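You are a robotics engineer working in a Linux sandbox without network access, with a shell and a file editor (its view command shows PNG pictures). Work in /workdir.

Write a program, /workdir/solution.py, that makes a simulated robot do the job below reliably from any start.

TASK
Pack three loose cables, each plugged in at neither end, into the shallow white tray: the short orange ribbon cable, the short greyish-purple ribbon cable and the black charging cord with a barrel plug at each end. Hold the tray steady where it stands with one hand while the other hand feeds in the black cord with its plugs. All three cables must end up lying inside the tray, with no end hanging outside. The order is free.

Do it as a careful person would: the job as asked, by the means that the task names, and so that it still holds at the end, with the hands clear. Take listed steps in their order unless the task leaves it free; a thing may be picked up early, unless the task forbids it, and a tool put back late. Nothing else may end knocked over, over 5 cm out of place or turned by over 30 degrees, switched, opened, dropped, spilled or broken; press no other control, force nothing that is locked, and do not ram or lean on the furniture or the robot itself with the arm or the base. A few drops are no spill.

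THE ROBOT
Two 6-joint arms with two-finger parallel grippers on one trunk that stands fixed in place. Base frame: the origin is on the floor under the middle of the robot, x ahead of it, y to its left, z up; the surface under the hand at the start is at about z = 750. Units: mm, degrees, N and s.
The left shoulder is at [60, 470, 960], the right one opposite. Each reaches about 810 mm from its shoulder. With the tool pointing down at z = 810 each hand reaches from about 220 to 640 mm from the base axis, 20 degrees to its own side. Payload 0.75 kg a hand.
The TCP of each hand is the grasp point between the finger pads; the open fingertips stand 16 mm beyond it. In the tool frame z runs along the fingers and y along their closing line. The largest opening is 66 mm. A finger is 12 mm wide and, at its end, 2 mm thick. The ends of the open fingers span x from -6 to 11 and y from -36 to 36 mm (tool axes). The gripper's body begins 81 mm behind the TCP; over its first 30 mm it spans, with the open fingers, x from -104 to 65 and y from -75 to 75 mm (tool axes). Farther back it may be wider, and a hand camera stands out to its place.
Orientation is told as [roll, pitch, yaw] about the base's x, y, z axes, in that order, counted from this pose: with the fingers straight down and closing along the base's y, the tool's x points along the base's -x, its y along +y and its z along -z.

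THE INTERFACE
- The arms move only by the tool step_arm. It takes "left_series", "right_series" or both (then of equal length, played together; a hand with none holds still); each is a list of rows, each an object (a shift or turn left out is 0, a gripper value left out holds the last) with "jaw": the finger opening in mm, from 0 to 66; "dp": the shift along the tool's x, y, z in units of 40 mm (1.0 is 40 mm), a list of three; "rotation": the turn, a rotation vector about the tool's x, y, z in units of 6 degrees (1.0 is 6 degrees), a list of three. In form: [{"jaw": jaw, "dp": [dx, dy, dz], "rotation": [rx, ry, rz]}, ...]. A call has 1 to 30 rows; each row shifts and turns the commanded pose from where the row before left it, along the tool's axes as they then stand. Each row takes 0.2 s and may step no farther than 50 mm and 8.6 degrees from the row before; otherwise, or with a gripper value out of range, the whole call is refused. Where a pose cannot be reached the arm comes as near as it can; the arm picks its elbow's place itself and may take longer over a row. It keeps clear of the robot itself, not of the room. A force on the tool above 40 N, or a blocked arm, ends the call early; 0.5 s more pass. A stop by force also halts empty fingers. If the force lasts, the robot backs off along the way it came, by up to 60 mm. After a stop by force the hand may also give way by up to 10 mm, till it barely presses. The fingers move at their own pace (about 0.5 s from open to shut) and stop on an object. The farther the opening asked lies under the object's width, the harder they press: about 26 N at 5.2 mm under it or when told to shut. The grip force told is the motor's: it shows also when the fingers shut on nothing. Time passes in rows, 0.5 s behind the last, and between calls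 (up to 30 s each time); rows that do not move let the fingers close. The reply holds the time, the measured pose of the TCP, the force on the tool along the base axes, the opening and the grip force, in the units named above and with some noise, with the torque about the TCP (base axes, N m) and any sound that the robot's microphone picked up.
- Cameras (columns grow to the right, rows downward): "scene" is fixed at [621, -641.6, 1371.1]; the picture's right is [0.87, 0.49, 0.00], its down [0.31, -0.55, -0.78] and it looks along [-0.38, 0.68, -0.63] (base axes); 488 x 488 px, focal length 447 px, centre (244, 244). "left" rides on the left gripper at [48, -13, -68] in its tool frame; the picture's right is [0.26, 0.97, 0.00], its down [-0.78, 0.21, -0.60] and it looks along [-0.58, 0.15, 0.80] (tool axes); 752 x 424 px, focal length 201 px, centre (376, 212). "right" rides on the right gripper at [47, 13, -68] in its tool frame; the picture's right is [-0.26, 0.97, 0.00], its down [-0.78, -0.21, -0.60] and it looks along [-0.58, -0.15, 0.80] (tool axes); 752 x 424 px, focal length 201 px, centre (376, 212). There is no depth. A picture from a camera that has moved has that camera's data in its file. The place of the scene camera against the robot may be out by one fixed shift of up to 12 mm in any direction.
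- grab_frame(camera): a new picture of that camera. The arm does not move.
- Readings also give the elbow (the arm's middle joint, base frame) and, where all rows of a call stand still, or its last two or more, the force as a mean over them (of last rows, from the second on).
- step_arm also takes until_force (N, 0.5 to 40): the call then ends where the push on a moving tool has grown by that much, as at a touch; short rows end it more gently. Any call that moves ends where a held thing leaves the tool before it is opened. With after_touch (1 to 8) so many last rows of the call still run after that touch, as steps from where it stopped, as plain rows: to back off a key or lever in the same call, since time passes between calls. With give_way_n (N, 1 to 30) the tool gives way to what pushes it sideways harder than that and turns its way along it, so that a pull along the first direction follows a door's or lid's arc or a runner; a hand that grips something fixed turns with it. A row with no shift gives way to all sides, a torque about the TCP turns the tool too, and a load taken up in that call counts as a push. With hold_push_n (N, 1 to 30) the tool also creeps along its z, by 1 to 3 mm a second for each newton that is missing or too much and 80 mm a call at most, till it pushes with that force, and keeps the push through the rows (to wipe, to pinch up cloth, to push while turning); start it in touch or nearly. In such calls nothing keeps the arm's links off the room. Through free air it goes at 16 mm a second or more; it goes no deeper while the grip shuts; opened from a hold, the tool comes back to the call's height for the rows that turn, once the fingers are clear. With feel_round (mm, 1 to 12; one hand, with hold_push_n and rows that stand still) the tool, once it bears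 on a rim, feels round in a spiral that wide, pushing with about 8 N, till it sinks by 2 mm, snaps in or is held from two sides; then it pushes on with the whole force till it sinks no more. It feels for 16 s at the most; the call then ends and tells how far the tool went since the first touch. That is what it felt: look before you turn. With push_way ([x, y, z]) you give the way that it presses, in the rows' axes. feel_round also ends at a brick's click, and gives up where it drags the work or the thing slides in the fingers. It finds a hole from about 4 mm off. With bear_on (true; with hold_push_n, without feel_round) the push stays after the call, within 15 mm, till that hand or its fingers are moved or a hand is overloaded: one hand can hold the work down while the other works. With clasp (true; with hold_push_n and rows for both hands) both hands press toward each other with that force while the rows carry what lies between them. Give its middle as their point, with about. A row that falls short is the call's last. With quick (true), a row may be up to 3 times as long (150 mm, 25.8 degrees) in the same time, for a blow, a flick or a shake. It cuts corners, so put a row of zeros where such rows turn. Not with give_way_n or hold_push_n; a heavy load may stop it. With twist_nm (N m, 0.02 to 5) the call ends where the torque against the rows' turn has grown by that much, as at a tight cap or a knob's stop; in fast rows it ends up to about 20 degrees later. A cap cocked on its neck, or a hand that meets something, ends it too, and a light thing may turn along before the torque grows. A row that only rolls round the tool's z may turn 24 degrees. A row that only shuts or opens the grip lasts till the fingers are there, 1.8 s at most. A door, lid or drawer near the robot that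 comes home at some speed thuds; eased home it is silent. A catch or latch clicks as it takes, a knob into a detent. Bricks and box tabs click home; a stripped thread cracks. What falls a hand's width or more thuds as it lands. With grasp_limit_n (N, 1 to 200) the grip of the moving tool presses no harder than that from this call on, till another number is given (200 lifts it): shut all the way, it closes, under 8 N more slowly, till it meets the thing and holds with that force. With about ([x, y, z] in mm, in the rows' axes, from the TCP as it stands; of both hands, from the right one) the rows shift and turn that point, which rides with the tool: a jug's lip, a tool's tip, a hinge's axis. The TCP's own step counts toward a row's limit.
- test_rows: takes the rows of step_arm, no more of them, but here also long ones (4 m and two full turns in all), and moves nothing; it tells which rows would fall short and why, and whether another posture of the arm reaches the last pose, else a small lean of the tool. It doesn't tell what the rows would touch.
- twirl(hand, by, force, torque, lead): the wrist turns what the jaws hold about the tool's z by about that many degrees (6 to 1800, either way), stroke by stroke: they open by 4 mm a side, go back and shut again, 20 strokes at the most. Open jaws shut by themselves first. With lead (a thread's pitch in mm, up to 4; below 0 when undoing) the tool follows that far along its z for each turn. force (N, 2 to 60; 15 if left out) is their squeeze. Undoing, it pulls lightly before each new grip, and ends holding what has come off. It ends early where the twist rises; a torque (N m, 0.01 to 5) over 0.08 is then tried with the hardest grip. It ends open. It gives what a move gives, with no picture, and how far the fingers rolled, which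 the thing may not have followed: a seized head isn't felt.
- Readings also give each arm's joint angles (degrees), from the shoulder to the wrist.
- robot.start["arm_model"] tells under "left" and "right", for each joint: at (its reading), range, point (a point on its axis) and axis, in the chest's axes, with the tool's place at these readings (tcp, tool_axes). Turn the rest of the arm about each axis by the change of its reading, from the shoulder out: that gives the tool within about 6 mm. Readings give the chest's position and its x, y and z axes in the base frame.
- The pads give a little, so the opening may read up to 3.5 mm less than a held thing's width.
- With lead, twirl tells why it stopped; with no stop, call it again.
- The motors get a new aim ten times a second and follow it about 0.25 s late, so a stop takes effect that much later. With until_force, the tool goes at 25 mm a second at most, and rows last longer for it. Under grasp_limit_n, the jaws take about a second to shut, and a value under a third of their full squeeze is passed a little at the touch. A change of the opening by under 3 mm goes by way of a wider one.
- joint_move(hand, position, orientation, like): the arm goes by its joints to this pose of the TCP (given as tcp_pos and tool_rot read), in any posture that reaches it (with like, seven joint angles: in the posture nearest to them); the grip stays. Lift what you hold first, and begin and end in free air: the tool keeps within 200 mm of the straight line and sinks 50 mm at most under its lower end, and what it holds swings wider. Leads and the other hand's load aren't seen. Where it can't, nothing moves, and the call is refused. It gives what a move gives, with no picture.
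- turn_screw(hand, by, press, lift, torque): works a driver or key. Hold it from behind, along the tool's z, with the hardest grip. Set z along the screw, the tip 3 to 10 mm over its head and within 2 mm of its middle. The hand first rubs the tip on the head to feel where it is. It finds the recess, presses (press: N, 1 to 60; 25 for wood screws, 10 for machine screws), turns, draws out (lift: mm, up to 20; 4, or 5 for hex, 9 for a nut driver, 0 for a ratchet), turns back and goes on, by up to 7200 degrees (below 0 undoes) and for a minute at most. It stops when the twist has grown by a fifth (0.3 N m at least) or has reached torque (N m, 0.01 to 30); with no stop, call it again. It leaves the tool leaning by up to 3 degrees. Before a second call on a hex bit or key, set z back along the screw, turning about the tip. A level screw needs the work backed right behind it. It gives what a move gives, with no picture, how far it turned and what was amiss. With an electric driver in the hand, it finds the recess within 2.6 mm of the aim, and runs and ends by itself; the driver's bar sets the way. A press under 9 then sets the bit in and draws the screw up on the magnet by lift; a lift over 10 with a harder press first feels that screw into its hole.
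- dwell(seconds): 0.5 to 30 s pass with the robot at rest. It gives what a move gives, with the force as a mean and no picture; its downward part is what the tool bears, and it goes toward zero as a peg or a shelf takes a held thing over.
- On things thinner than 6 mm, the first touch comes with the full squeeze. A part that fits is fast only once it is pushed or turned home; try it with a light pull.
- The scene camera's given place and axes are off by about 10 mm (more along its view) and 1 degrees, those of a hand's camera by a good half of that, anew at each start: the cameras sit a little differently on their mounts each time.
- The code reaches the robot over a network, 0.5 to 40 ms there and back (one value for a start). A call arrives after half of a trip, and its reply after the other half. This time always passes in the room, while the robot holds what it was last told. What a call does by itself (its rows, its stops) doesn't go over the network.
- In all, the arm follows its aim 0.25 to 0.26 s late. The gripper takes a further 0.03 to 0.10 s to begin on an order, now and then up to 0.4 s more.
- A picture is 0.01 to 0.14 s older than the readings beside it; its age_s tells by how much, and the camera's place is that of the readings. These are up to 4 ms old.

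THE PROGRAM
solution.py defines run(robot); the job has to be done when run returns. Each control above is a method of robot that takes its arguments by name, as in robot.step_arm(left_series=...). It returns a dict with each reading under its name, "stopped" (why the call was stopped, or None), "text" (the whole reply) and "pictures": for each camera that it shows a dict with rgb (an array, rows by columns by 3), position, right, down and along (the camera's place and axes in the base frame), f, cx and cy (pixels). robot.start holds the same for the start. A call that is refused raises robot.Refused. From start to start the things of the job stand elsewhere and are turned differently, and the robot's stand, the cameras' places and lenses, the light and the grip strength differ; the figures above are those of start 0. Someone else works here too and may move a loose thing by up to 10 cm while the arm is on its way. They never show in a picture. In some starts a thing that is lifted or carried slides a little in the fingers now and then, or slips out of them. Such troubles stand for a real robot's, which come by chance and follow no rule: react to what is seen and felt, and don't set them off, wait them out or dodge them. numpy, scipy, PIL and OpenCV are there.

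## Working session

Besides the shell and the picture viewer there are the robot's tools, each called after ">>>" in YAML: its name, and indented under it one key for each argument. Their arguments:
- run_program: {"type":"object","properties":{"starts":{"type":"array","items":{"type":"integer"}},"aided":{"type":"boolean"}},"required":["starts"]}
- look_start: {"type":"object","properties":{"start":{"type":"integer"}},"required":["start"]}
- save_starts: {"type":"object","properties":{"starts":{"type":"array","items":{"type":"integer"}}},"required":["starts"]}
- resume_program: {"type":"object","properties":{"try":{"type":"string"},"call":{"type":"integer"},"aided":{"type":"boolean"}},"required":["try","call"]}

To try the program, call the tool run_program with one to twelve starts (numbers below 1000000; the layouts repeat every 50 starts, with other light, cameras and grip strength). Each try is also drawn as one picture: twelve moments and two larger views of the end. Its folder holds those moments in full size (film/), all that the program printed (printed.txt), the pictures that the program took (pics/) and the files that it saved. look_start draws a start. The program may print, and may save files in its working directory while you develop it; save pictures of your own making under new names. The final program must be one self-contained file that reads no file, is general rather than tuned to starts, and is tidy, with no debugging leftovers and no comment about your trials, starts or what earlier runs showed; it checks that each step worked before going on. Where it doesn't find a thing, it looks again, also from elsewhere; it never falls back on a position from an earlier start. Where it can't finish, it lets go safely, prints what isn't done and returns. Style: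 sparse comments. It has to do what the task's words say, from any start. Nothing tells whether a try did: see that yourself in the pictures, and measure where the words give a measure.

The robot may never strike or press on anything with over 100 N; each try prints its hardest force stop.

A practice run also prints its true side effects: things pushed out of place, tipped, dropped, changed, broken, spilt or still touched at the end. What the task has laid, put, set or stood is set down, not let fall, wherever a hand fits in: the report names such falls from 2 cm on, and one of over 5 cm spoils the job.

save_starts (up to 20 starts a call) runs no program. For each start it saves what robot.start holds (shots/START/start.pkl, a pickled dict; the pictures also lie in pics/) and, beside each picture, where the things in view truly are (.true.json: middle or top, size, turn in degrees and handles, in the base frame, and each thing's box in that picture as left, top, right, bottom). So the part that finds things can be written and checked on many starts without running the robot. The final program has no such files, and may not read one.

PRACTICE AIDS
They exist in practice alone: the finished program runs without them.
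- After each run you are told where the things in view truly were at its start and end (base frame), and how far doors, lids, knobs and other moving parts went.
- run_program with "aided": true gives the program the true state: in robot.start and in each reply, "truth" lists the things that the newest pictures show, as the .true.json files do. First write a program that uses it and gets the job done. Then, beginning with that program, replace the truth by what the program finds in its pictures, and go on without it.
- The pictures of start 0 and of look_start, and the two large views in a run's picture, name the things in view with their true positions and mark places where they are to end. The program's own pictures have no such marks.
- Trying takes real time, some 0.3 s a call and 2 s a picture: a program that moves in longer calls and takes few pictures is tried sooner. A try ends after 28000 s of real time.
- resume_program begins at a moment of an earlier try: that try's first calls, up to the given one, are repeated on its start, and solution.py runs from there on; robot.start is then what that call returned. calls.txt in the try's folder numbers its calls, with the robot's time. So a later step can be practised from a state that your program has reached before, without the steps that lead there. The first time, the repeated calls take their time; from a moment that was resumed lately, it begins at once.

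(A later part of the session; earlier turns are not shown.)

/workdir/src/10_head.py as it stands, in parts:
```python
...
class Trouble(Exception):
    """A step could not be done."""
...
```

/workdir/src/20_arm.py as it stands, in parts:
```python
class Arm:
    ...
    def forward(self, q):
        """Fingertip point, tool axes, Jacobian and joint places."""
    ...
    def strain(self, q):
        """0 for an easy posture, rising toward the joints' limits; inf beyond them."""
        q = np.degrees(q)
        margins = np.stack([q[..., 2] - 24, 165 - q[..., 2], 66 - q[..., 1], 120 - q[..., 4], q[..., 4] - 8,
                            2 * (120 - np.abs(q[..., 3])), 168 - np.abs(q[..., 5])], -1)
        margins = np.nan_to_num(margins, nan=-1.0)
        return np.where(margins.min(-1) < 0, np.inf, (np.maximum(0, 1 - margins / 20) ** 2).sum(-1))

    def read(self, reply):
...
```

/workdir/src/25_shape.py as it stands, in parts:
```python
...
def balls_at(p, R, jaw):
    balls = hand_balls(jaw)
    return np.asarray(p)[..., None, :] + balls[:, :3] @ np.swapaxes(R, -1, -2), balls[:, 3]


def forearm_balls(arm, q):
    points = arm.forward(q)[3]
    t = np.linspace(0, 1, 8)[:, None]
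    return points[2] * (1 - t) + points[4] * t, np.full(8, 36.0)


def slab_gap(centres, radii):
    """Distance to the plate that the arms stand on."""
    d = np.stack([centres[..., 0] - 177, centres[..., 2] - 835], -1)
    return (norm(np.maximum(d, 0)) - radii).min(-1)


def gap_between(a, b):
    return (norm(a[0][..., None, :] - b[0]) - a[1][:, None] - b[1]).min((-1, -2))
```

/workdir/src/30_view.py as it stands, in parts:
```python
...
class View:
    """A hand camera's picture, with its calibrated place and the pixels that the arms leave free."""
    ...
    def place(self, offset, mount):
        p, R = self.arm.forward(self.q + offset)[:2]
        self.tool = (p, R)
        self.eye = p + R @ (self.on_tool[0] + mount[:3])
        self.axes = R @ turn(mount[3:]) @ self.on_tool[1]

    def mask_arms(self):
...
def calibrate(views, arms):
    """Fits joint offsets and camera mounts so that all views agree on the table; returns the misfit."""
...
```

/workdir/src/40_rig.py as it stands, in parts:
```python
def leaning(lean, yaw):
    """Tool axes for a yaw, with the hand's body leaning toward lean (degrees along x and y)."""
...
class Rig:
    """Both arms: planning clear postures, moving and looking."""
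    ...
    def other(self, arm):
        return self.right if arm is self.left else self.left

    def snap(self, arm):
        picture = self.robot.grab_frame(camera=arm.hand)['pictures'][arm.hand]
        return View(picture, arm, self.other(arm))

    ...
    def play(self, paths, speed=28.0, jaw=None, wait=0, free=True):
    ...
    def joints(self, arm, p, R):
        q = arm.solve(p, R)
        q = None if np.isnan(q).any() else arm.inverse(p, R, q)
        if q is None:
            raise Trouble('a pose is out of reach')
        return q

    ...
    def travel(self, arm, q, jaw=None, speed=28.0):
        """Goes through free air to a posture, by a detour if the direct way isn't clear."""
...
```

```bash
cd /workdir; cat src/30_view.py src/40_rig.py dev/e6.py
```

```text
class Grid:
    """A top-down raster; columns run along x and rows along y."""

    def __init__(self, low, high, step):
        self.low, self.step = np.array(low[:2], float), step
        self.size = tuple(int(n) for n in np.ceil((np.array(high[:2]) - self.low) / step))

    def world(self, cells):
        return self.low + np.asarray(cells) * self.step

    def cells(self, points):
        return (np.asarray(points)[..., :2] - self.low) / self.step

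    def points(self, z):
        rows, columns = np.mgrid[:self.size[1], :self.size[0]]
        return np.dstack([self.world(np.dstack([columns, rows])), np.full(rows.shape, z)])

    def where(self, mask):
        return self.world(np.argwhere(mask)[:, ::-1])


class View:
    """A hand camera's picture, with its calibrated place and the pixels that the arms leave free."""

    def __init__(self, picture, arm, other):
        self.rgb = np.asarray(picture['rgb'], np.float32)
        f = picture['f']
        self.K = np.array([[f, 0, picture['cx'] - 0.5], [0, f, picture['cy'] - 0.5], [0, 0, 1]])
        self.arm, self.other = arm, other
        self.q, self.jaw, self.other_q, self.other_jaw = arm.q, arm.width, other.q, other.width
        axes = Rotation.from_matrix(np.array([picture[k] for k in ('right', 'down', 'along')]).T).as_matrix()
        p, R = arm.forward(self.q)[:2]
        self.on_tool = (R.T @ (np.array(picture['position']) - p), R.T @ axes)
        self.place(arm.offset, arm.mount)
        self.mask_arms()

    def place(self, offset, mount):
        p, R = self.arm.forward(self.q + offset)[:2]
        self.tool = (p, R)
        self.eye = p + R @ (self.on_tool[0] + mount[:3])
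        self.axes = R @ turn(mount[3:]) @ self.on_tool[1]

    def mask_arms(self):
        p, R = self.tool
        solids = [p + s @ R.T for s in hand_solids(self.jaw)[-2:]]
        p, R, _, joints = self.other.forward(self.other_q + self.other.offset)
        solids += [p + s @ R.T for s in hand_solids(self.other_jaw)]
        cube = box(*[(-34, 34)] * 3)
        solids += [np.vstack([joints[i] + cube, joints[j] + cube]) for i, j in ((1, 2), (2, 4))]
        solids.append(box((-100, 178), (-700, 700), (768, 835)))
        hidden = np.zeros(self.rgb.shape[:2], np.uint8)
        for solid in solids:
            c = (solid - self.eye) @ self.axes
            front, back = c[c[:, 2] > 4], c[c[:, 2] <= 4]
            if len(front) == 0:
                continue
            cuts = [a + (b - a) * (a[2] - 4) / (a[2] - b[2]) for a in front for b in back]
            c = np.vstack([front] + cuts) @ self.K.T
            cv2.fillConvexPoly(hidden, cv2.convexHull((c[:, :2] / c[:, 2:]).astype(np.int32)), 1)
        self.free = cv2.dilate(hidden, disc(4)) == 0

    def project(self, points):
        c = (points - self.eye) @ self.axes @ self.K.T
        return np.where(c[..., 2:] > 10, c[..., :2] / np.maximum(c[..., 2:], 10), -99.0)

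    def hit(self, pixels, z):
        rays = np.c_[pixels, np.ones(len(pixels))] @ np.linalg.inv(self.K).T @ self.axes.T
        return self.eye + rays * (z - self.eye[2]) / rays[:, 2:]

    def sample(self, image, points):
        """The image's values at these points, NaN where they aren't seen."""
        uv = self.project(points)
        return ndimage.map_coordinates(image, [uv[..., 1], uv[..., 0]], order=1, cval=np.nan)

    def flatten(self, image, grid, z, outside=np.nan):
        plane = np.c_[np.eye(3)[:, :2] * grid.step, at_height(grid.low, z) - self.eye]
        H = self.K @ self.axes.T @ plane
        flat = cv2.warpPerspective(image, H, grid.size, flags=cv2.INTER_LINEAR | cv2.WARP_INVERSE_MAP,
                                   borderValue=(outside,) * 3)
        depth = H[2, 0] * np.arange(grid.size[0]) + H[2, 1] * np.arange(grid.size[1])[:, None] + H[2, 2]
        flat[depth < 10] = outside
        return flat

    def masked(self, image):
        return np.where(self.free, image, np.nan).astype(np.float32)


def disc(radius):
    return cv2.getStructuringElement(cv2.MORPH_ELLIPSE, (2 * radius + 1, 2 * radius + 1))


def blur(image, mask, sigma):
    mask = mask.astype(np.float32)
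    return (cv2.GaussianBlur(np.nan_to_num(image) * mask, (0, 0), sigma)
            / (cv2.GaussianBlur(mask, (0, 0), sigma) + 1e-4))


def grain_features(view):
    """Upright SIFT features of the table top: places, pixels and descriptors."""
    grid = Grid((170, view.eye[1] - 380), (680, view.eye[1] + 380), 1.0)
    top = view.rgb.max(2)
    coloured = ((top - view.rgb.min(2) > 0.2 * top) & (top > 45)).astype(np.uint8)
    grey = np.where(cv2.erode(coloured, disc(2)) > 0, np.log(view.rgb.mean(2) + 5), np.nan)
    grey = view.flatten(view.masked(grey), grid, TABLE)
    seen = np.isfinite(grey) & (norm(grid.points(TABLE) - view.eye) < 460)
    detail = blur(grey, seen, 1.2) - blur(grey, seen, 8)
    detail = detail / np.sqrt(blur(detail ** 2, seen, 14) + 0.004 ** 2) * seen
    image = np.clip(128 + 40 * detail, 0, 255).astype(np.uint8)
    sift = cv2.SIFT_create(nfeatures=2500, contrastThreshold=0.02)
    keys = {k.pt: k for k in sift.detect(image, cv2.erode(seen.astype(np.uint8), disc(5)))}
    if len(keys) < 20:
        return None
    for key in keys.values():
        key.angle = 0
    keys, descriptors = sift.compute(image, list(keys.values()))
    places = grid.world([k.pt for k in keys])
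    pixels = view.project(np.c_[places, np.full(len(places), TABLE)])
    return places.astype(np.float32), pixels, unit(descriptors).astype(np.float32)


def match_features(a, b):
    if a is None or b is None:
        return None
    likeness = a[2] @ b[2].T
    for k in (0, 1):
        likeness[np.abs(a[0][:, None, k] - b[0][None, :, k]) > 80] = 0
    rows = np.arange(len(likeness))
    best = likeness.argmax(1)
    first = likeness[rows, best].copy()
    likeness[rows, best] = 0
    rows = rows[1 - first < 0.55 * (1 - likeness.max(1))]
    if len(rows) < 14:
        return None
    agree = cv2.findHomography(a[0][rows], b[0][best[rows]], cv2.RANSAC, 2.0)[1]
    rows = rows[agree[:, 0] > 0]
    if len(rows) < 14:
        return None
    rows = rows[np.linspace(0, len(rows) - 1, min(len(rows), 60)).astype(int)]
    return a[1][rows], b[1][best[rows]]


def calibrate(views, arms):
    """Fits joint offsets and camera mounts so that all views agree on the table; returns the misfit."""
    for view in views:
        if not hasattr(view, 'features'):
            view.features = grain_features(view)
    pairs = [(a, b, match_features(a.features, b.features)) for i, a in enumerate(views) for b in views[:i]]
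    pairs = [p for p in pairs if p[2] is not None]
    if any(sum(arm in (a.arm, b.arm) for a, b, _ in pairs) < 12 for arm in arms):
        return np.inf
    spread = np.tile(np.r_[np.radians([0.8, 0.4, 0.4, 3, 1.5, 2.5]), 5, 5, 5, np.radians([0.5] * 3)], 2)

    def misfit(x):
        x = (x * spread).reshape(2, 2, 6)
        for view in views:
            view.place(*x[arms.index(view.arm)])
        errors = []
        for a, b, (u, v) in pairs:
            p, q = a.hit(u, TABLE), b.hit(v, TABLE)
            errors.append((p - q)[:, :2] * (500 / (norm(p - a.eye) + norm(q - b.eye)))[:, None])
        return np.vstack(errors).ravel()

    x = np.zeros(24)
    for _ in range(8):
        r = misfit(x)
        J = np.array([(misfit(x + 1e-3 * e) - r) / 1e-3 for e in np.eye(24)]).T
        w = 0.1 / (1 + (r / max(0.7, 2 * np.median(np.abs(r)))) ** 2)
        x = x - np.linalg.solve(J.T @ (J * w[:, None]) + np.eye(24), J.T @ (r * w) + x)
    error = np.median(norm(misfit(x).reshape(-1, 2)))
    for arm, (offset, mount) in zip(arms, (x * spread).reshape(2, 2, 6)):
        arm.offset, arm.mount = offset, mount
    for view in views:
        view.mask_arms()
    return error


def leaning(lean, yaw):
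    """Tool axes for a yaw, with the hand's body leaning toward lean (degrees along x and y)."""
    lean, yaw = np.asarray(lean, float), np.asarray(yaw, float)
    tilt = np.radians(np.stack([-lean[..., 1], lean[..., 0], 0 * lean[..., 0]], -1))
    spin = np.radians(yaw)[..., None] * UP
    return (turn(tilt.reshape(-1, 3)).reshape(tilt.shape + (3,))
            @ turn(spin.reshape(-1, 3)).reshape(spin.shape + (3,)) @ DOWN)


LEANS = np.array([(x, y) for x in range(-49, 50, 7) for y in range(-49, 50, 7) if np.hypot(x, y) < 52], float)


class Rig:
    """Both arms: planning clear postures, moving and looking."""

    def __init__(self, robot):
        self.robot = robot
        self.arms = [Arm(robot.start, hand) for hand in HANDS]
        self.left, self.right = self.arms
        self.stopped = None

    def other(self, arm):
        return self.right if arm is self.left else self.left

    def snap(self, arm):
        picture = self.robot.grab_frame(camera=arm.hand)['pictures'][arm.hand]
        return View(picture, arm, self.other(arm))

    def send(self, rows, **options):
        """Plays rows {arm: [...]}; False if the robot cut them short."""
        count = max(len(r) for r in rows.values())
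        rows = {arm: r + [{'dp': [0, 0, 0]}] * (count - len(r)) for arm, r in rows.items()}
        for i in range(0, count, 30):
            reply = self.robot.step_arm(**{arm.hand + '_series': r[i:i + 30] for arm, r in rows.items()}, **options)
            for arm in self.arms:
                arm.read(reply)
            self.stopped = reply['stopped']
            if self.stopped:
                print('stopped:', self.stopped)
                self.regain(list(rows))
                return False
        return True

    def regain(self, arms):
        """After a stop the commanded pose is the measured one, or is set to it."""
        for arm in arms:
            arm.resync()

    def rows_along(self, arm, path, speed):
        """Eased rows through joint postures, leading each joint by its friction."""
        path = np.vstack([arm.aim + arm.offset, path])
        cost = [0.0]
        for a, b in zip(path[:-1], path[1:]):
            poses = [arm.forward(a + t * (b - a))[:2] for t in np.linspace(0, 1, 4)]
            cost.append(1e-6 + sum(max(norm(p - o) / speed, np.degrees(norm(turn_of(O.T @ R))) / min(6.0, speed / 2.5))
                                   for (o, O), (p, R) in zip(poses[:-1], poses[1:])))
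        cost = np.cumsum(cost)
        n = int(np.ceil(cost[-1])) + 2
        weights = np.minimum(np.arange(1, n + 1), np.arange(n, 0, -1)).clip(max=3)
        while cost[-1] * weights.max() / weights.sum() > 1.02:
            n += 1
            weights = np.minimum(np.arange(1, n + 1), np.arange(n, 0, -1)).clip(max=3)
        times = cost[-1] * np.cumsum(weights) / weights.sum()
        rows, arm.run = [], np.zeros(6)
        for q in np.stack([np.interp(times, cost, c) for c in path.T], -1) - arm.offset:
            step = q - arm.aim
            arm.run = np.where(step * arm.run >= 0, arm.run + step, step)
            push = np.where(step > 0, np.minimum(arm.push + 4 * step, np.maximum(arm.lag[1], arm.push)),
                            np.maximum(arm.push + 4 * step, np.minimum(arm.lag[0], arm.push)))
            push = np.where(np.abs(arm.run) > 0.01, arm.lag[(step > 0).astype(int), np.arange(6)], push)
            rows += arm.rows_to(q, push)
        return rows

    def play(self, paths, speed=28.0, jaw=None, wait=0, free=True):
        rows = {arm: self.rows_along(arm, path, speed) + [{'dp': [0, 0, 0]}] * wait for arm, path in paths.items()}
        if jaw is not None:
            for r in rows.values():
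                r[0]['jaw'] = float(jaw)
        if not self.send(rows):
            return False
        for arm in paths:
            if free:
                arm.learn_lag()
        return True

    def settle(self, arm, within=1.2):
        """Nudges the joints till the fingertips stand where they were sent."""
        for _ in range(5):
            if norm(arm.pose()[0] - arm.goal()[0]) < within:
                return True
            error = arm.aim - arm.q
            pull = arm.push + error
            push = np.where(error > 0, np.maximum(pull, 0.8 * arm.lag[1]), np.minimum(pull, 0.8 * arm.lag[0]))
            push = np.clip(np.where(np.abs(error) > 7e-4, push, arm.push), -0.06, 0.06)
            if not self.send({arm: arm.rows_to(arm.aim, push) + [{'dp': [0, 0, 0]}]}):
                return False
        return norm(arm.pose()[0] - arm.goal()[0]) < 3 * within

    def jaws(self, arm, width, wait=2, **options):
        return self.send({arm: [{'jaw': float(width)}] + [{'dp': [0, 0, 0]}] * wait}, **options)

    def joints(self, arm, p, R):
        q = arm.solve(p, R)
        q = None if np.isnan(q).any() else arm.inverse(p, R, q)
        if q is None:
            raise Trouble('a pose is out of reach')
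        return q

    def line(self, arm, p, R=None):
        """Postures along the straight line from the present aim."""
        p0, R0 = arm.goal()
        spin = np.zeros(3) if R is None else turn_of(R0.T @ R)
        q, path = arm.aim + arm.offset, []
        for t in np.linspace(0, 1, int(norm(p - p0) / 12) + 2)[1:]:
            q = arm.inverse(p0 + t * (p - p0), R0 @ turn(t * spin), q)
            if q is None:
                raise Trouble('a line leaves the reach')
            path.append(q)
        return path

    def slide(self, arm, p, R=None, speed=12.0, **options):
        return self.play({arm: self.line(arm, p, R)}, speed, **options)

    def obstacle(self, arm, q=None):
        """The balls of the other arm."""
        other = self.other(arm)
        q = other.q + other.offset if q is None else q
        hand, forearm = balls_at(*other.forward(q)[:2], other.width), forearm_balls(other, q)
        return np.vstack([hand[0], forearm[0]]), np.r_[hand[1], forearm[1]]

    def awkwardness(self, arm, p, R, jaw, obstacle=None):
        """Cost of poses by joint limits and nearness to the plate, the table and the other arm."""
        q = arm.solve(p, R)
        centres, radii = balls_at(p, R, jaw)
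        body = radii > 14
        apart = gap_between((centres, radii), self.obstacle(arm) if obstacle is None else obstacle)
        gap = np.minimum(np.minimum(apart - 8, slab_gap(centres, radii) - 6),
                         (centres[..., body, 2] - radii[body]).min(-1) - TABLE + 6)
        return q, arm.strain(q) + np.where(gap < 0, np.inf, 2 * np.maximum(0, 1 - gap / 22) ** 2)

    def plan(self, arm, points, yaws, jaw, first=None, ends=(1.0, 1.0)):
        """The easiest postures through fingertip points and yaws, leaning as needed: cost and leans."""
        points, yaws = np.asarray(points, float), np.asarray(yaws, float)
        obstacle = self.obstacle(arm)
        change = norm(LEANS[:, None] - LEANS)
        change = np.where(change < 15, (change / 20) ** 2, np.inf)
        total, back, before = None, [], None
        for i, (p, yaw) in enumerate(zip(points, yaws)):
            q, cost = self.awkwardness(arm, p, leaning(LEANS, np.full(len(LEANS), yaw)), jaw, obstacle)
            weight = ends[0] if i == 0 else ends[1] if i == len(points) - 1 else 0.15
            across = np.abs(LEANS @ way(yaw + 90)[:2])
            cost = cost + weight * ((norm(LEANS) / 35) ** 2 + (across / 18) ** 2)
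            if i == 0:
                total = cost if first is None else np.where(norm(LEANS - first) < 1, 0, np.inf)
            else:
                jump = np.nan_to_num(np.abs(q[:, None] - before).max(-1), nan=9.0) > 1.2
                steps = total[None] + np.where(jump, np.inf, change)
                back.append(steps.argmin(1))
                total = steps.min(1) + cost
            before = q
        picks = [total.argmin()]
        for b in back[::-1]:
            picks.append(b[picks[-1]])
        return total.min(), LEANS[picks[::-1]]

    def postures(self, arm, points, yaws, leans):
        return [self.joints(arm, p, leaning(lean, yaw)) for p, yaw, lean in zip(points, yaws, leans)]

    def is_clear(self, arm, path, floor):
        obstacle, start = self.obstacle(arm), arm.aim + arm.offset
        for a, b in zip([start] + path[:-1], path):
            for t in np.linspace(0, 1, int(np.abs(b - a).max() / 0.06) + 2)[1:]:
                q = a + t * (b - a)
                p, R = arm.forward(q)[:2]
                hand = balls_at(p, R, arm.width)
                if (p[2] < floor or slab_gap(*hand) < 3 or gap_between(hand, obstacle) < 4
                        or gap_between(forearm_balls(arm, q), obstacle) < 4):
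                    return False
        return True

    def travel(self, arm, q, jaw=None, speed=28.0):
        """Goes through free air to a posture, by a detour if the direct way isn't clear."""
        start = arm.aim + arm.offset
        (p0, R0), (p1, R1) = arm.goal(), arm.forward(q)[:2]
        floor = min(p0[2], p1[2], TABLE + 60) - 4
        aside = np.array([0, arm.side, 0])
        middle = np.array([330, 0, 0])
        for shift in (None, 50 * UP, 40 * UP + 70 * aside, 90 * UP + 140 * aside, 130 * UP + 220 * aside):
            path = [q]
            if shift is not None:
                vias = [arm.inverse(p + shift + (middle - p) * [norm(shift) / 400, 0, 0], R, s)
                        for p, R, s in ((p0, R0, start), (p1, R1, q))]
                path = [v for v in vias if v is not None and np.isfinite(arm.strain(v))] + path
            if self.is_clear(arm, path, floor):
                if not self.play({arm: path}, speed, jaw):
                    raise Trouble('the arm was stopped on its way')
                return
        raise Trouble('no clear way for the %s hand' % arm.hand)

import pickle
np.set_printoptions(precision=1, suppress=True, linewidth=200)
def truth(robot, rig, cam='scene'):
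    return robot.grab_frame(camera=cam)['truth']
def plugs(T): return [(np.array(t['centre']),t['yaw']) for t in T if 'barrel' in t['name']]
def carry(rig, arm, pts, hs, z0=750, zend=752, speed=10, hook=None):
    best=None
    for flip in (0,180):
        c,l=rig.plan(arm,pts,np.array(hs)+flip,22)
        if best is None or c<best[0]: best=(c,l,flip)
    c,l,flip=best; print('plan',c,flip,l[0],l[-1])
    if not np.isfinite(c): raise Trouble('noplan')
    yaws=np.array(hs)+flip; Q=rig.postures(arm,pts,yaws,l); R=leaning(l[0],yaws[0])
    rig.travel(arm,rig.joints(arm,pts[0]-45*R[:,2],R),jaw=22)
    rig.slide(arm,pts[0]-12*R[:,2]); rig.settle(arm)
    rig.slide(arm,pts[0]-[0,0,1.5],speed=5,free=False)
    rig.jaws(arm,0); print('grip',arm.width,arm.pose()[0]-pts[0])
    if hook is None: rig.play({arm:Q[1:]},speed)
    else:
        for part in np.array_split(np.array(Q[1:]),hook[0]): rig.play({arm:part},speed); hook[1]()
    print('end',arm.width,arm.pose()[0]-pts[-1])
    rig.jaws(arm,16)
    p,R=arm.goal(); rig.slide(arm,p-60*R[:,2],speed=14)
def arc(p,h,r,deg,step=15):
    n=int(abs(deg)/step)+1; s=np.sign(deg); c=p+r*way(h+90*s)
    hs=h+np.linspace(0,deg,n+1)[1:]
    return [c-r*way(a+90*s) for a in hs], list(hs)
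def straight(p,q,h0,h1):
    n=int(max(norm(q-p)/20,abs(h1-h0)/15))+1; t=np.linspace(0,1,n+1)[1:]
    return [p+u*(q-p) for u in t], list(h0+t*(h1-h0))
def overview(rig, arm, c):
    p=np.array([c[0]-30,c[1],930.]); co,l=rig.plan(arm,[p],[0],0)
    rig.travel(arm,rig.postures(arm,[p],[0],l)[0],jaw=0); return rig.robot.grab_frame(camera=arm.hand)['truth']
def run(robot):
    rig=Rig(robot); L,R=rig.arms
    T=robot.start['truth']; tray=[t for t in T if 'tray' in t['name']][0]
    c=at_height(tray['centre'],750); ty=(tray['yaw'])%180
    u=way(ty); v=way(ty+90)
    (pa,ha),(pb,hb)=sorted(plugs(T),key=lambda t:-t[0][1])
    rig.travel(L,rig.joints(L,np.array([330,380,950.]),rpy(0,0,-20)))
    # right hand stages plug A
    spot=c-u*150-v*25; spot[2]=750
    pa=at_height(pa,750); h1=ha+wrap(ty-ha)
    P,H=[pa,pa+30*UP],[ha,ha]
    a,b=straight(P[-1],spot+30*UP,ha,h1); P+=a;H+=b; P.append(spot+1*UP); H.append(h1)
    carry(rig,R,P,H)
    rig.travel(R,rig.joints(R,np.array([330,-330,950.]),rpy(0,0,60)))
    T=truth(robot,rig); pa,ha=min(plugs(T),key=lambda t:norm(t[0]-spot)); pa=at_height(pa,750)
    # hook A counter-clockwise
    h1=ha+wrap(ty-ha)
    P,H=[pa,pa+35*UP],[ha,ha]
    a,b=straight(P[-1],c-v*36-u*40+35*UP,ha,h1); P+=a;H+=b
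    a,b=straight(P[-1],c-v*36+u*22+25*UP,h1,h1); P+=a;H+=b
    a,b=arc(P[-1],h1,36,180); P+=a;H+=b
    a,b=straight(P[-1],c+v*36-u*40+10*UP,H[-1],H[-1]); P+=a;H+=b
    P.append(at_height(P[-1],754));H.append(H[-1])
    carry(rig,L,P,H,hook=(3,lambda:robot.grab_frame(camera='scene')))
    overview(rig,L,c-u*50)
    T=truth(robot,rig); pb,hb=max(plugs(T),key=lambda t:norm(t[0]-c)); pb=at_height(pb,750); print(pb,hb)
    # hook B clockwise
    h0=hb+wrap(ty+180-hb)
    P,H=[pb,pb+40*UP],[hb,hb]
    a,b=straight(P[-1],c-u*110+v*30+90*UP,hb,h0-120); P+=a;H+=b
    a,b=straight(P[-1],c-u*30+v*36+60*UP,H[-1],h0-180); P+=a;H+=b
    a,b=straight(P[-1],c+u*40+v*25+20*UP,H[-1],h0-200); P+=a;H+=b
    P.append(at_height(P[-1],755));H.append(H[-1])
    carry(rig,L,P,H,hook=(3,lambda:robot.grab_frame(camera='scene')))
    overview(rig,L,c)
    T=truth(robot,rig); print([t for t in T if 'spare' in t['name']])
```

```bash
cd /workdir; cat dev/sheet.py; python dev/sheet.py 'runs/008_start0/pics/*scene.png' v/s.png 4 1.5 100 100 400 350; python dev/sheet.py 'runs/008_start0/pics/0[36]*left.png,runs/008_start26/pics/0[36]*left.png' v/s2.png 2 1.5 100 0 652 260
```

```text
import sys, glob, cv2, numpy as np
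# sheet.py pattern out cols scale [x0 y0 x1 y1]
fs=sorted(sum([glob.glob(p) for p in sys.argv[1].split(',')],[])); cols=int(sys.argv[3]); sc=float(sys.argv[4])
ims=[]
for f in fs:
    im=cv2.imread(f)
    if len(sys.argv)>5:
        x0,y0,x1,y1=map(int,sys.argv[5:9]); im=im[y0:y1,x0:x1]
    im=cv2.resize(im,None,fx=sc,fy=sc,interpolation=cv2.INTER_CUBIC if sc>1 else cv2.INTER_AREA)
    cv2.putText(im,f.split('/')[-1][:-4],(3,14),0,0.5,(0,255,255),1); ims.append(im)
H=max(i.shape[0] for i in ims);W=max(i.shape[1] for i in ims)
ims=[np.pad(i,((0,H-i.shape[0]),(0,W-i.shape[1]),(0,0))) for i in ims]
while len(ims)%cols: ims.append(ims[0]*0)
cv2.imwrite(sys.argv[2],np.vstack([np.hstack(ims[i:i+cols]) for i in range(0,len(ims),cols)]))
```

View /workdir/v/s.png

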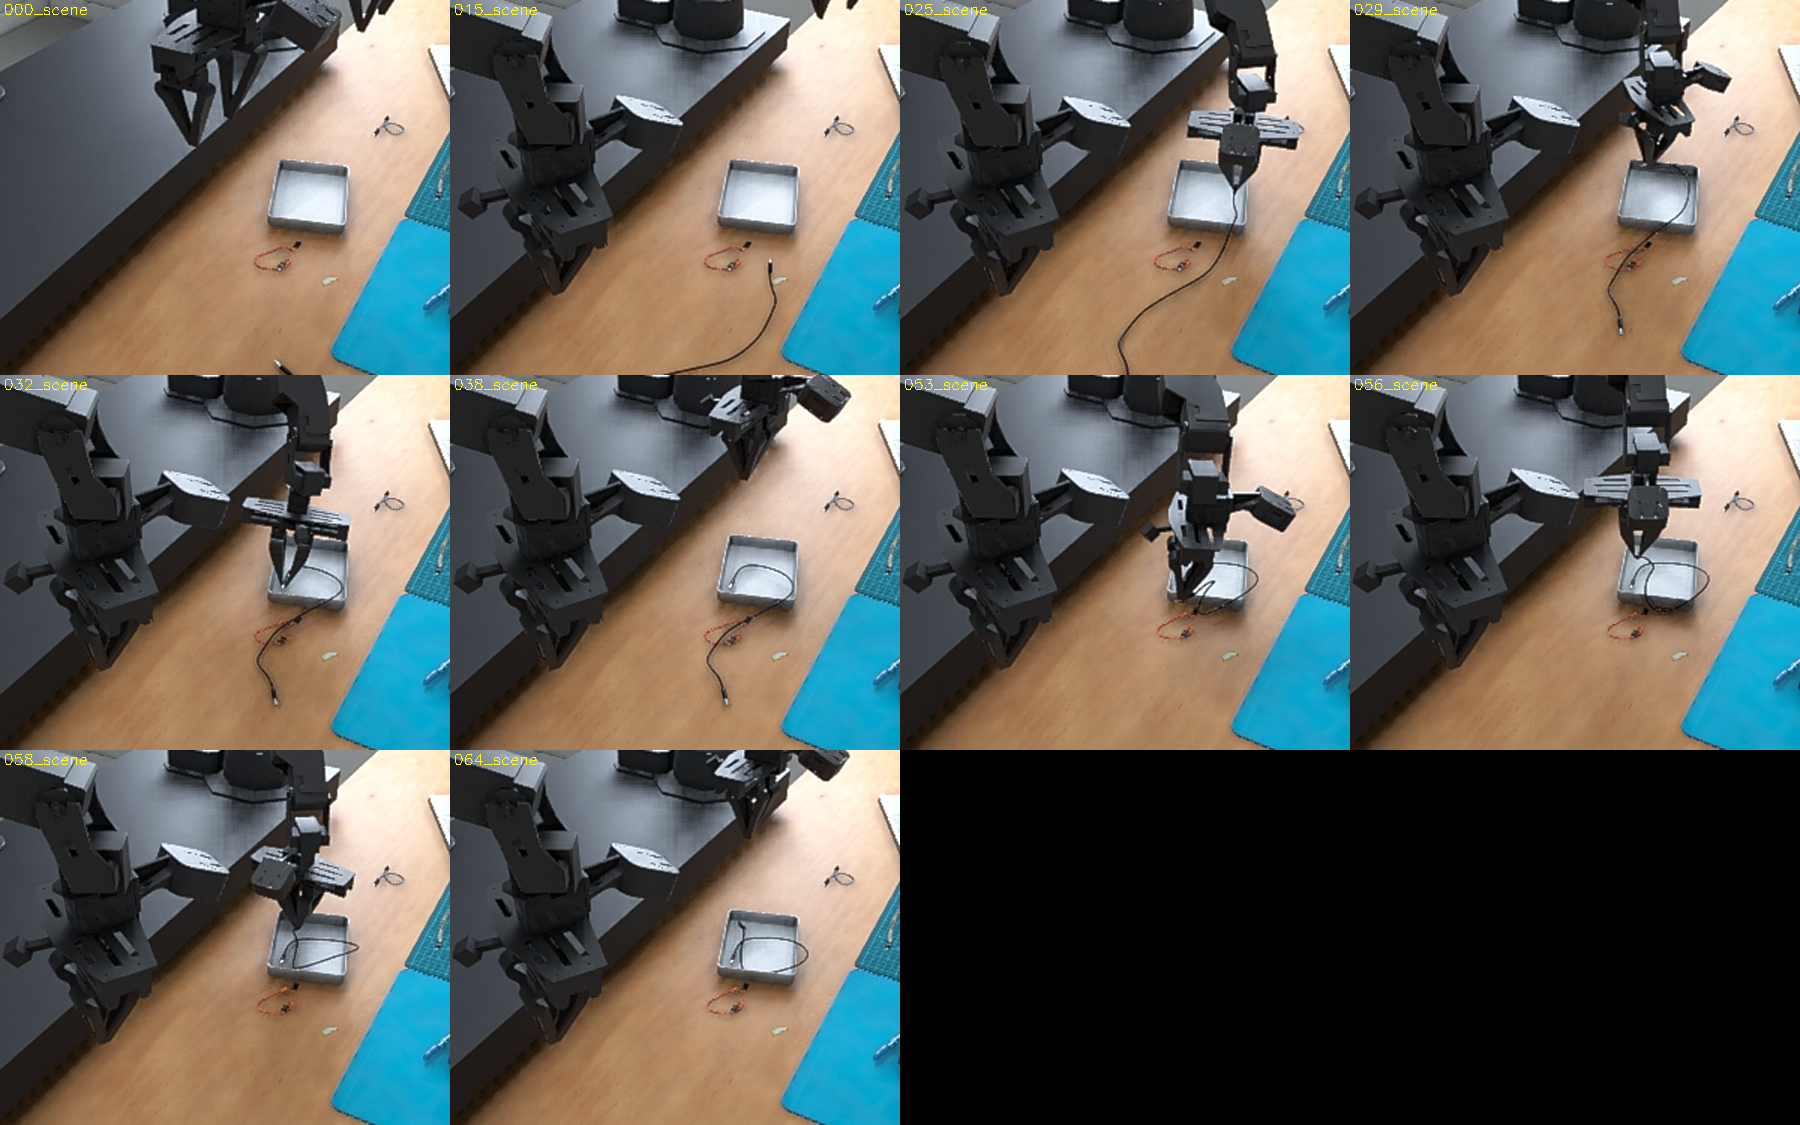

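View /workdir/v/s2.png

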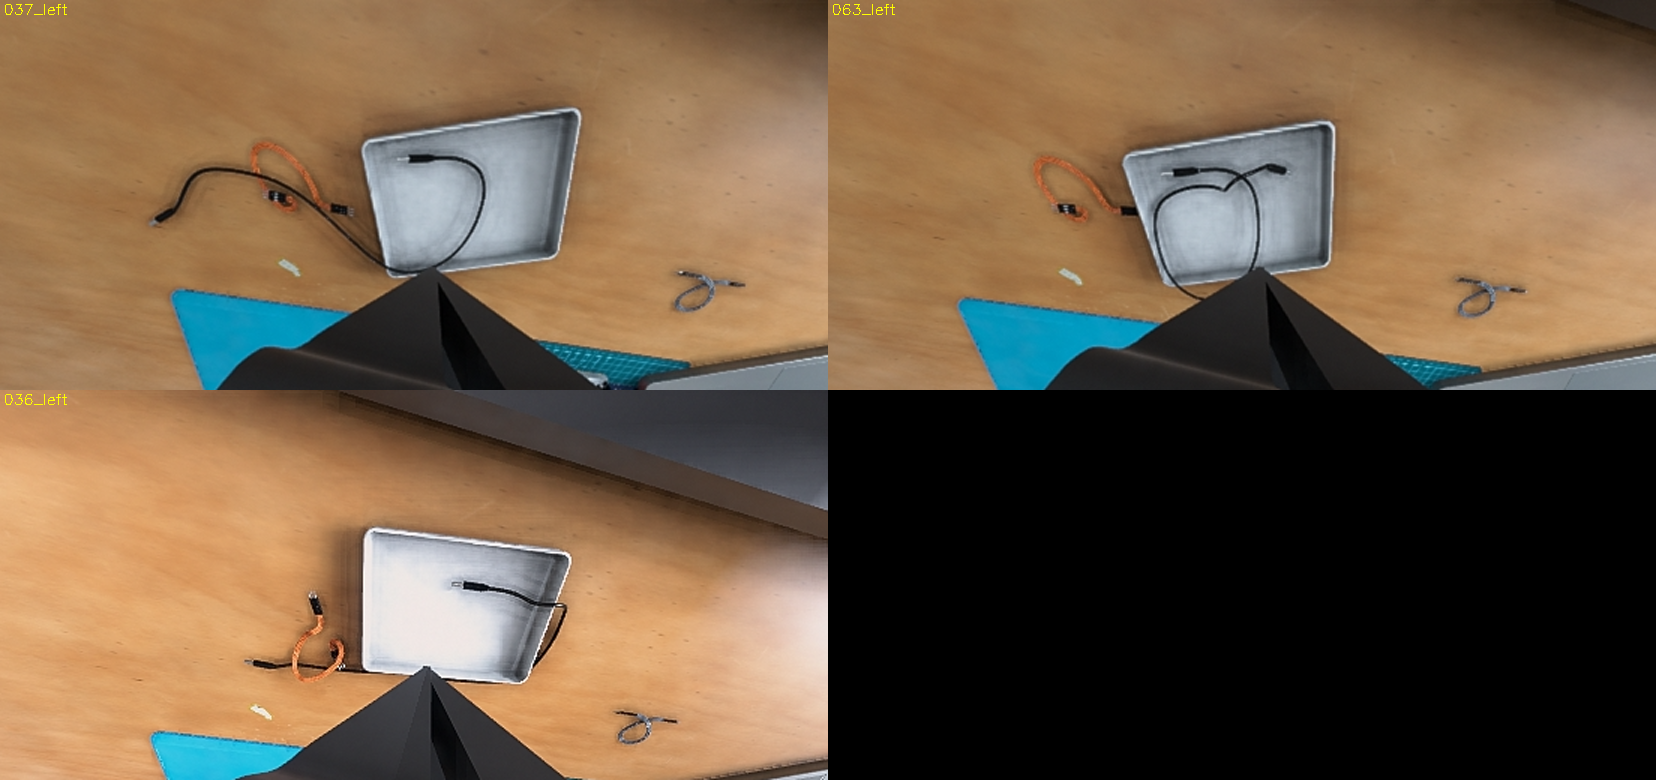

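```bash
cd /workdir
cat dev/t_cal.py; python - <<'E'
import pickle,json,numpy as np
for n in range(0,30):
    s=pickle.load(open(f'shots/{n}/start.pkl','rb'))
    import glob
    T={}
    for f in glob.glob(f'shots/{n}/pics/*.true.json')+glob.glob(f'shots/{n}/*.true.json'):
        d=json.load(open(f)); d=d if isinstance(d,list) else d.get('things',d)
        for t in d: T[t['name']]=t
    tr=[t for k,t in T.items() if 'tray' in k][0]
    pu=[t for k,t in T.items() if 'purple' in k]
    o=[t for k,t in T.items() if 'rainbow' in k]
    print(n,np.round(s['left_tcp_pos']),np.round(s['right_tcp_pos']),np.round(tr['centre'][:2]),round(tr['yaw']),tr['size'], [np.round(t['centre'][:2]) for t in pu+o])
E
```

```text
import pickle,glob,time,sys
for f in sorted(glob.glob('src/[123]*.py')): exec(open(f).read())
np.set_printoptions(precision=1, suppress=True, linewidth=200)
for run in ['004_start0','004_start2']:
    D = pickle.load(open(f'runs/{run}/log.pkl','rb'))
    A={h:Arm(D['start'],h) for h in HANDS}; arms=list(A.values())
    V=[]
    for L in D['rec']:
        for a in arms: a.read(L)
        h=L['hand']; V.append(View(L['pictures'][h],A[h],A['left' if h=='right' else 'right']))
    tests=[('left',[340,150,752],rpy(0,0,-40)),('left',[380,-80,752],rpy(-25,0,40)),('right',[330,60,765],turn(np.cross(UP,way(65))*-1.0)@rpy(0,0,65)),('right',[400,-250,752],rpy(0,0,0))]
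    Q=[A[h].solve(np.array(p,float),R) for h,p,R in tests]
    def tips(): return np.array([A[t[0]].forward(q+A[t[0]].offset)[0]-t[1] for t,q in zip(tests,Q)])
    t=time.time(); e=calibrate(V[0:22:2]+V[3:22:4]+V[22:44:2]+V[25:44:4],arms); ref=tips(); print(run,e,time.time()-t,ref.ravel())
    for k in range(3):
        sub=V[k*7:k*7+8]+V[22+k*7:22+k*7+8]
        t=time.time(); e=calibrate(sub,arms); print('   %.2f %.1fs'%(e,time.time()-t),(tips()-ref).ravel())
    if run=='004_start0':
        ims=[]
        for v in V[:3]+V[22:25]:
            v.place(v.arm.offset,v.arm.mount); v.mask_arms()
            im=v.rgb[:,:,::-1].astype(np.uint8).copy(); cs=cv2.findContours(v.free.astype(np.uint8),cv2.RETR_LIST,cv2.CHAIN_APPROX_NONE)[0]; cv2.drawContours(im,cs,-1,(0,255,0),1); ims.append(im)
        cv2.imwrite('v/s.png',np.hstack([np.vstack(ims[:3]),np.vstack(ims[3:])]))
0 [ 367.  200. 1025.] [ 323. -145. 1026.] [331. 127.] -70 [150.0, 110.0, 20.0] [array([369., 387.]), array([353., 357.]), array([353., 413.]), array([347., -19.]), array([360., -29.]), array([360.,  23.])]
1 [375. 344. 979.] [353. -25. 987.] [276. 219.] -75 [150.0, 110.0, 20.0] [array([369., 437.]), array([353., 407.]), array([352., 463.]), array([346.,  34.]), array([360.,  21.]), array([360.,  73.])]
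2 [ 318.  156. 1029.] [ 330. -127. 1050.] [363. 144.] 163 [150.0, 110.0, 20.0] [array([469., 387.]), array([453., 357.]), array([452., 413.]), array([446., -16.]), array([460.,  23.])]
3 [ 309.  173. 1063.] [ 334. -118. 1054.] [412. 105.] -9 [150.0, 110.0, 20.0] [array([469., 387.]), array([453., 357.]), array([452., 413.]), array([443., -11.]), array([460.,  23.])]
4 [337. 109. 984.] [ 357. -218. 1011.] [413.  47.] 178 [150.0, 110.0, 20.0] [array([419., 337.]), array([403., 307.]), array([402., -38.]), array([410., -27.]), array([410., -79.])]
5 [365. 204. 983.] [ 345.  -81. 1020.] [334. 153.] -40 [150.0, 110.0, 20.0] [array([369., 387.]), array([353., 357.]), array([352., 413.]), array([362., -15.]), array([360., -29.]), array([360.,  23.])]
6 [385. 162. 981.] [ 337. -108. 1023.] [257. 141.] 95 [150.0, 110.0, 20.0] [array([369., 337.]), array([353., 307.]), array([346., -66.]), array([360., -79.]), array([360., -27.])]
7 [ 353.  225. 1082.] [ 348.  -67. 1029.] [280. 164.] -161 [150.0, 110.0, 20.0] [array([369., 337.]), array([353., 307.]), array([380., -50.]), array([361., -79.]), array([360., -27.])]
8 [ 315.  162. 1059.] [ 332. -121. 1006.] [327. 147.] -54 [150.0, 110.0, 20.0] [array([419., 337.]), array([403., 307.]), array([402., 363.]), array([396., -66.]), array([410., -79.]), array([410., -27.])]
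9 [ 324.  143. 1032.] [ 323. -145. 1054.] [377. 123.] -113 [150.0, 110.0, 20.0] [array([369., 337.]), array([353., 307.]), array([353., 363.]), array([383., -65.]), array([364., -79.]), array([362., -27.])]
10 [ 306.  179. 1072.] [ 377. -181. 1006.] [333. 151.] 6 [150.0, 110.0, 20.0] [array([419., 387.]), array([396., -16.]), array([410., -29.]), array([410.,  23.])]
11 [ 330.  130. 1059.] [ 314. -165. 1087.] [391.  70.] 177 [150.0, 110.0, 20.0] [array([419., 337.]), array([403., 307.]), array([399., -68.]), array([409., -26.]), array([410., -79.])]
12 [ 320.  153. 1021.] [ 380. -174. 1000.] [351. 129.] 139 [150.0, 110.0, 20.0] [array([369., 387.]), array([353., 357.]), array([353., 413.]), array([359.,  -9.]), array([360., -29.]), array([360.,  23.])]
13 [ 371.  194. 1004.] [ 322. -148. 1064.] [358. 134.] 8 [150.0, 110.0, 20.0] [array([419., 387.]), array([403., 357.]), array([403., 413.]), array([395.,  -8.]), array([410.,  23.]), array([410., -29.])]
14 [ 327.  138. 1042.] [ 325. -139. 1015.] [300.  86.] 42 [150.0, 110.0, 20.0] [array([419., 337.]), array([403., 307.]), array([403., 363.]), array([396., -66.]), array([410., -79.]), array([410., -27.])]
15 [ 367.  200. 1034.] [ 338. -102.  987.] [354. 135.] 31 [150.0, 110.0, 20.0] [array([369., 387.]), array([353., 357.]), array([350.,  -4.]), array([360., -33.]), array([360.,  19.])]
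16 [ 310.  172. 1065.] [ 348.  -65. 1025.] [331. 212.] -161 [150.0, 110.0, 20.0] [array([369., 387.]), array([353., 357.]), array([353., 413.]), array([351., -20.]), array([360., -30.]), array([360.,  23.])]
17 [ 348.  233. 1075.] [ 285.  -55. 1035.] [294. 141.] 104 [150.0, 110.0, 20.0] [array([419., 387.]), array([403., 357.]), array([403., 413.]), array([393., -10.]), array([410., -29.]), array([410.,  23.])]
18 [ 449.  364. 1017.] [349. -55. 981.] [345. 168.] -76 [150.0, 110.0, 20.0] [array([369., 437.]), array([350.,  31.]), array([360.,  21.]), array([360.,  73.])]
19 [ 345.  236. 1051.] [353. -17. 985.] [395. 253.] -20 [150.0, 110.0, 20.0] [array([419., 437.]), array([403., 407.]), array([402., 463.]), array([396.,  34.]), array([410.,  21.]), array([410.,  73.])]
20 [379. 177. 989.] [ 271. -105. 1077.] [392. 110.] -177 [150.0, 110.0, 20.0] [array([419., 387.]), array([403., 357.]), array([402., 413.]), array([413.,  -8.]), array([409.,  23.]), array([410., -29.])]
21 [420. 255. 995.] [ 350.  -51. 1028.] [300. 224.] 113 [150.0, 110.0, 20.0] [array([369., 387.]), array([353., 357.]), array([346., -16.])]
22 [411. 249. 997.] [ 325. -139.  996.] [295. 136.] -21 [150.0, 110.0, 20.0] [array([419., 337.]), array([403., 307.]), array([403., 363.]), array([396., -66.]), array([410., -79.]), array([410., -27.])]
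23 [ 383.  345. 1076.] [353. -25. 985.] [355. 264.] -136 [150.0, 110.0, 20.0] [array([369., 437.]), array([353., 407.]), array([346.,  34.]), array([360.,  21.]), array([360.,  73.])]
24 [ 430.  308. 1034.] [ 335. -114.  981.] [302. 188.] 37 [150.0, 110.0, 20.0] [array([419., 437.]), array([403., 407.]), array([402., 463.]), array([396.,  34.]), array([410.,  21.]), array([410.,  73.])]
25 [ 375.  242. 1062.] [ 283.  -64. 1067.] [348. 176.] -119 [150.0, 110.0, 20.0] [array([469., 387.]), array([453., 357.]), array([452., 413.]), array([447., -18.]), array([460., -29.]), array([460.,  23.])]
26 [391. 147. 955.] [ 326. -138. 1047.] [285. 147.] -84 [150.0, 110.0, 20.0] [array([369., 387.]), array([353., 357.]), array([346., -16.]), array([360.,  23.]), array([360., -29.])]
27 [ 343.  240. 1043.] [ 350.  -59. 1014.] [322. 190.] -117 [150.0, 110.0, 20.0] [array([419., 437.]), array([403., 407.]), array([396.,  34.]), array([410.,  21.]), array([410.,  73.])]
28 [377. 298. 995.] [353. -10. 953.] [380. 288.] 1 [150.0, 110.0, 20.0] [array([369., 437.]), array([353., 407.]), array([353., 463.]), array([348.,  33.]), array([360.,  21.]), array([360.,  73.])]
29 [468. 363. 978.] [352. -30. 954.] [306. 184.] 85 [150.0, 110.0, 20.0] [array([419., 437.]), array([403., 407.]), array([395.,  55.]), array([410.,  21.]), array([410.,  73.])]
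```

```bash
cd /workdir; cat > src/45_look.py <<'E'


SURVEY = np.array([(380, 330, 960, 0, 0, 0), (330, 290, 835, 12, -12, -25), (300, 320, 950, 0, 0, -125),
                   (430, 250, 900, -15, 0, 20), (420, 110, 970, -18, 12, 55), (300, 110, 830, 0, 0, 30),
                   (290, 80, 930, 0, 10, -95), (400, 140, 845, 0, 0, -55)], float)


def survey(rig):
    """Looks at the table from many postures with both hands and calibrates the arms on it."""
    views = []
    for attempt in range(3):
        for i in range(len(SURVEY)):
            goals = {}
            for arm, pose in zip(rig.arms, (SURVEY[i], SURVEY[i - 4])):
                x, y, z, lean_x, lean_y, yaw = pose + attempt * np.array([-12, 10, 12, 0, 0, 12])
                s = arm.side
                goals[arm] = rig.joints(arm, np.array([x, s * y + 30, z]), leaning((lean_x, s * lean_y), s * yaw))
            if not views:
                for arm, q in goals.items():
                    rig.travel(arm, q, jaw=0)
            elif not rig.play({arm: [q] for arm, q in goals.items()}, 36.0, wait=1):
                raise Trouble('an arm was stopped in free air')
            views += [rig.snap(arm) for arm in rig.arms]
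        if calibrate(views[-24:], rig.arms) < 1.3:
            for view in views:
                view.place(view.arm.offset, view.arm.mount)
            return views
    raise Trouble('the hand cameras could not be calibrated')
E
cat > dev/dump.py <<'E'


import pickle, time
np.set_printoptions(precision=1, suppress=True, linewidth=200)
def dump(name, rig, views, **extra):
    out=[]
    for v in views:
        d={k:x for k,x in v.__dict__.items() if k in ('K','q','jaw','other_q','other_jaw','on_tool')}
        d['rgb']=v.rgb.astype(np.uint8); d['hand']=v.arm.hand; out.append(d)
    st={k:x for k,x in rig.robot.start.items() if k!='pictures'}
    pickle.dump(dict(start=st,views=out,cal=[(a.offset,a.mount) for a in rig.arms],**extra),open(name,'wb'))
def load(name):
    D=pickle.load(open(name,'rb'))
    class R: start=D['start']
    rig=Rig(R)
    for a,(o,m) in zip(rig.arms,D['cal']): a.offset,a.mount=o,m
    V=[]
    for d in D['views']:
        v=View.__new__(View); v.__dict__.update(d); v.rgb=v.rgb.astype(np.float32)
        v.arm=rig.left if d['hand']=='left' else rig.right; v.other=rig.other(v.arm)
        v.place(v.arm.offset,v.arm.mount); v.mask_arms(); V.append(v)
    return rig,V,D
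E
cat > dev/t_survey.py <<'E'
import pickle,glob,time,sys
for f in sorted(glob.glob('src/[1234]*.py')): exec(open(f).read())
np.set_printoptions(precision=1, suppress=True, linewidth=200)
class R: start=pickle.load(open('shots/0/start.pkl','rb'))
rig=Rig(R)
prev=None
for attempt in range(3):
  for i in range(8):
    goals={}
    for arm, pose in zip(rig.arms, (SURVEY[i], SURVEY[i - 4])):
        x, y, z, lean_x, lean_y, yaw = pose + attempt * np.array([-12, 10, 12, 0, 0, 12]); s=arm.side
        goals[arm] = rig.joints(arm, np.array([x, s * y + 30, z]), leaning((lean_x, s * lean_y), s * yaw))
    g=[];sl=[];zz=[]
    if prev:
        for t in np.linspace(0,1,12):
          for dt in (0.6,1,1.6):
            B=[]
            for arm,u in zip(rig.arms,(t,min(1,t*dt))):
                q=prev[arm]+u*(goals[arm]-prev[arm]); p,Rr=arm.forward(q)[:2]; b=balls_at(p,Rr,0); f=forearm_balls(arm,q)
                B.append((np.vstack([b[0],f[0]]),np.r_[b[1],f[1]])); sl.append(slab_gap(*b)); zz.append(p[2])
            g.append(gap_between(*B))
        print(i,round(min(g)),round(min(sl)),round(min(zz)),[a.strain(q).round(2) for a,q in goals.items()])
    prev=goals
E
python dev/t_survey.py
```

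```text
1 223 99 830 [np.float64(0.0), np.float64(0.0)]
2 173 99 830 [np.float64(0.0), np.float64(0.0)]
3 178 144 845 [np.float64(0.0), np.float64(0.0)]
4 208 181 845 [np.float64(0.0), np.float64(0.0)]
5 223 99 830 [np.float64(0.0), np.float64(0.0)]
6 171 99 830 [np.float64(0.0), np.float64(0.0)]
7 177 144 845 [np.float64(0.0), np.float64(0.0)]
0 208 181 845 [np.float64(0.0), np.float64(0.0)]
1 247 93 842 [np.float64(0.0), np.float64(0.0)]
2 199 93 842 [np.float64(0.0), np.float64(0.0)]
3 202 144 857 [np.float64(0.0), np.float64(0.0)]
4 244 184 857 [np.float64(0.0), np.float64(0.0)]
5 247 93 842 [np.float64(0.0), np.float64(0.0)]
6 198 93 842 [np.float64(0.0), np.float64(0.0)]
7 201 144 857 [np.float64(0.0), np.float64(0.0)]
0 244 184 857 [np.float64(0.0), np.float64(0.0)]
1 275 87 854 [np.float64(0.0), np.float64(0.0)]
2 223 87 854 [np.float64(0.0), np.float64(0.0)]
3 229 146 869 [np.float64(0.0), np.float64(0.0)]
4 277 181 869 [np.float64(0.0), np.float64(0.0)]
5 274 87 854 [np.float64(0.0), np.float64(0.0)]
6 226 87 854 [np.float64(0.0), np.float64(0.0)]
7 228 146 869 [np.float64(0.0), np.float64(0.0)]
```

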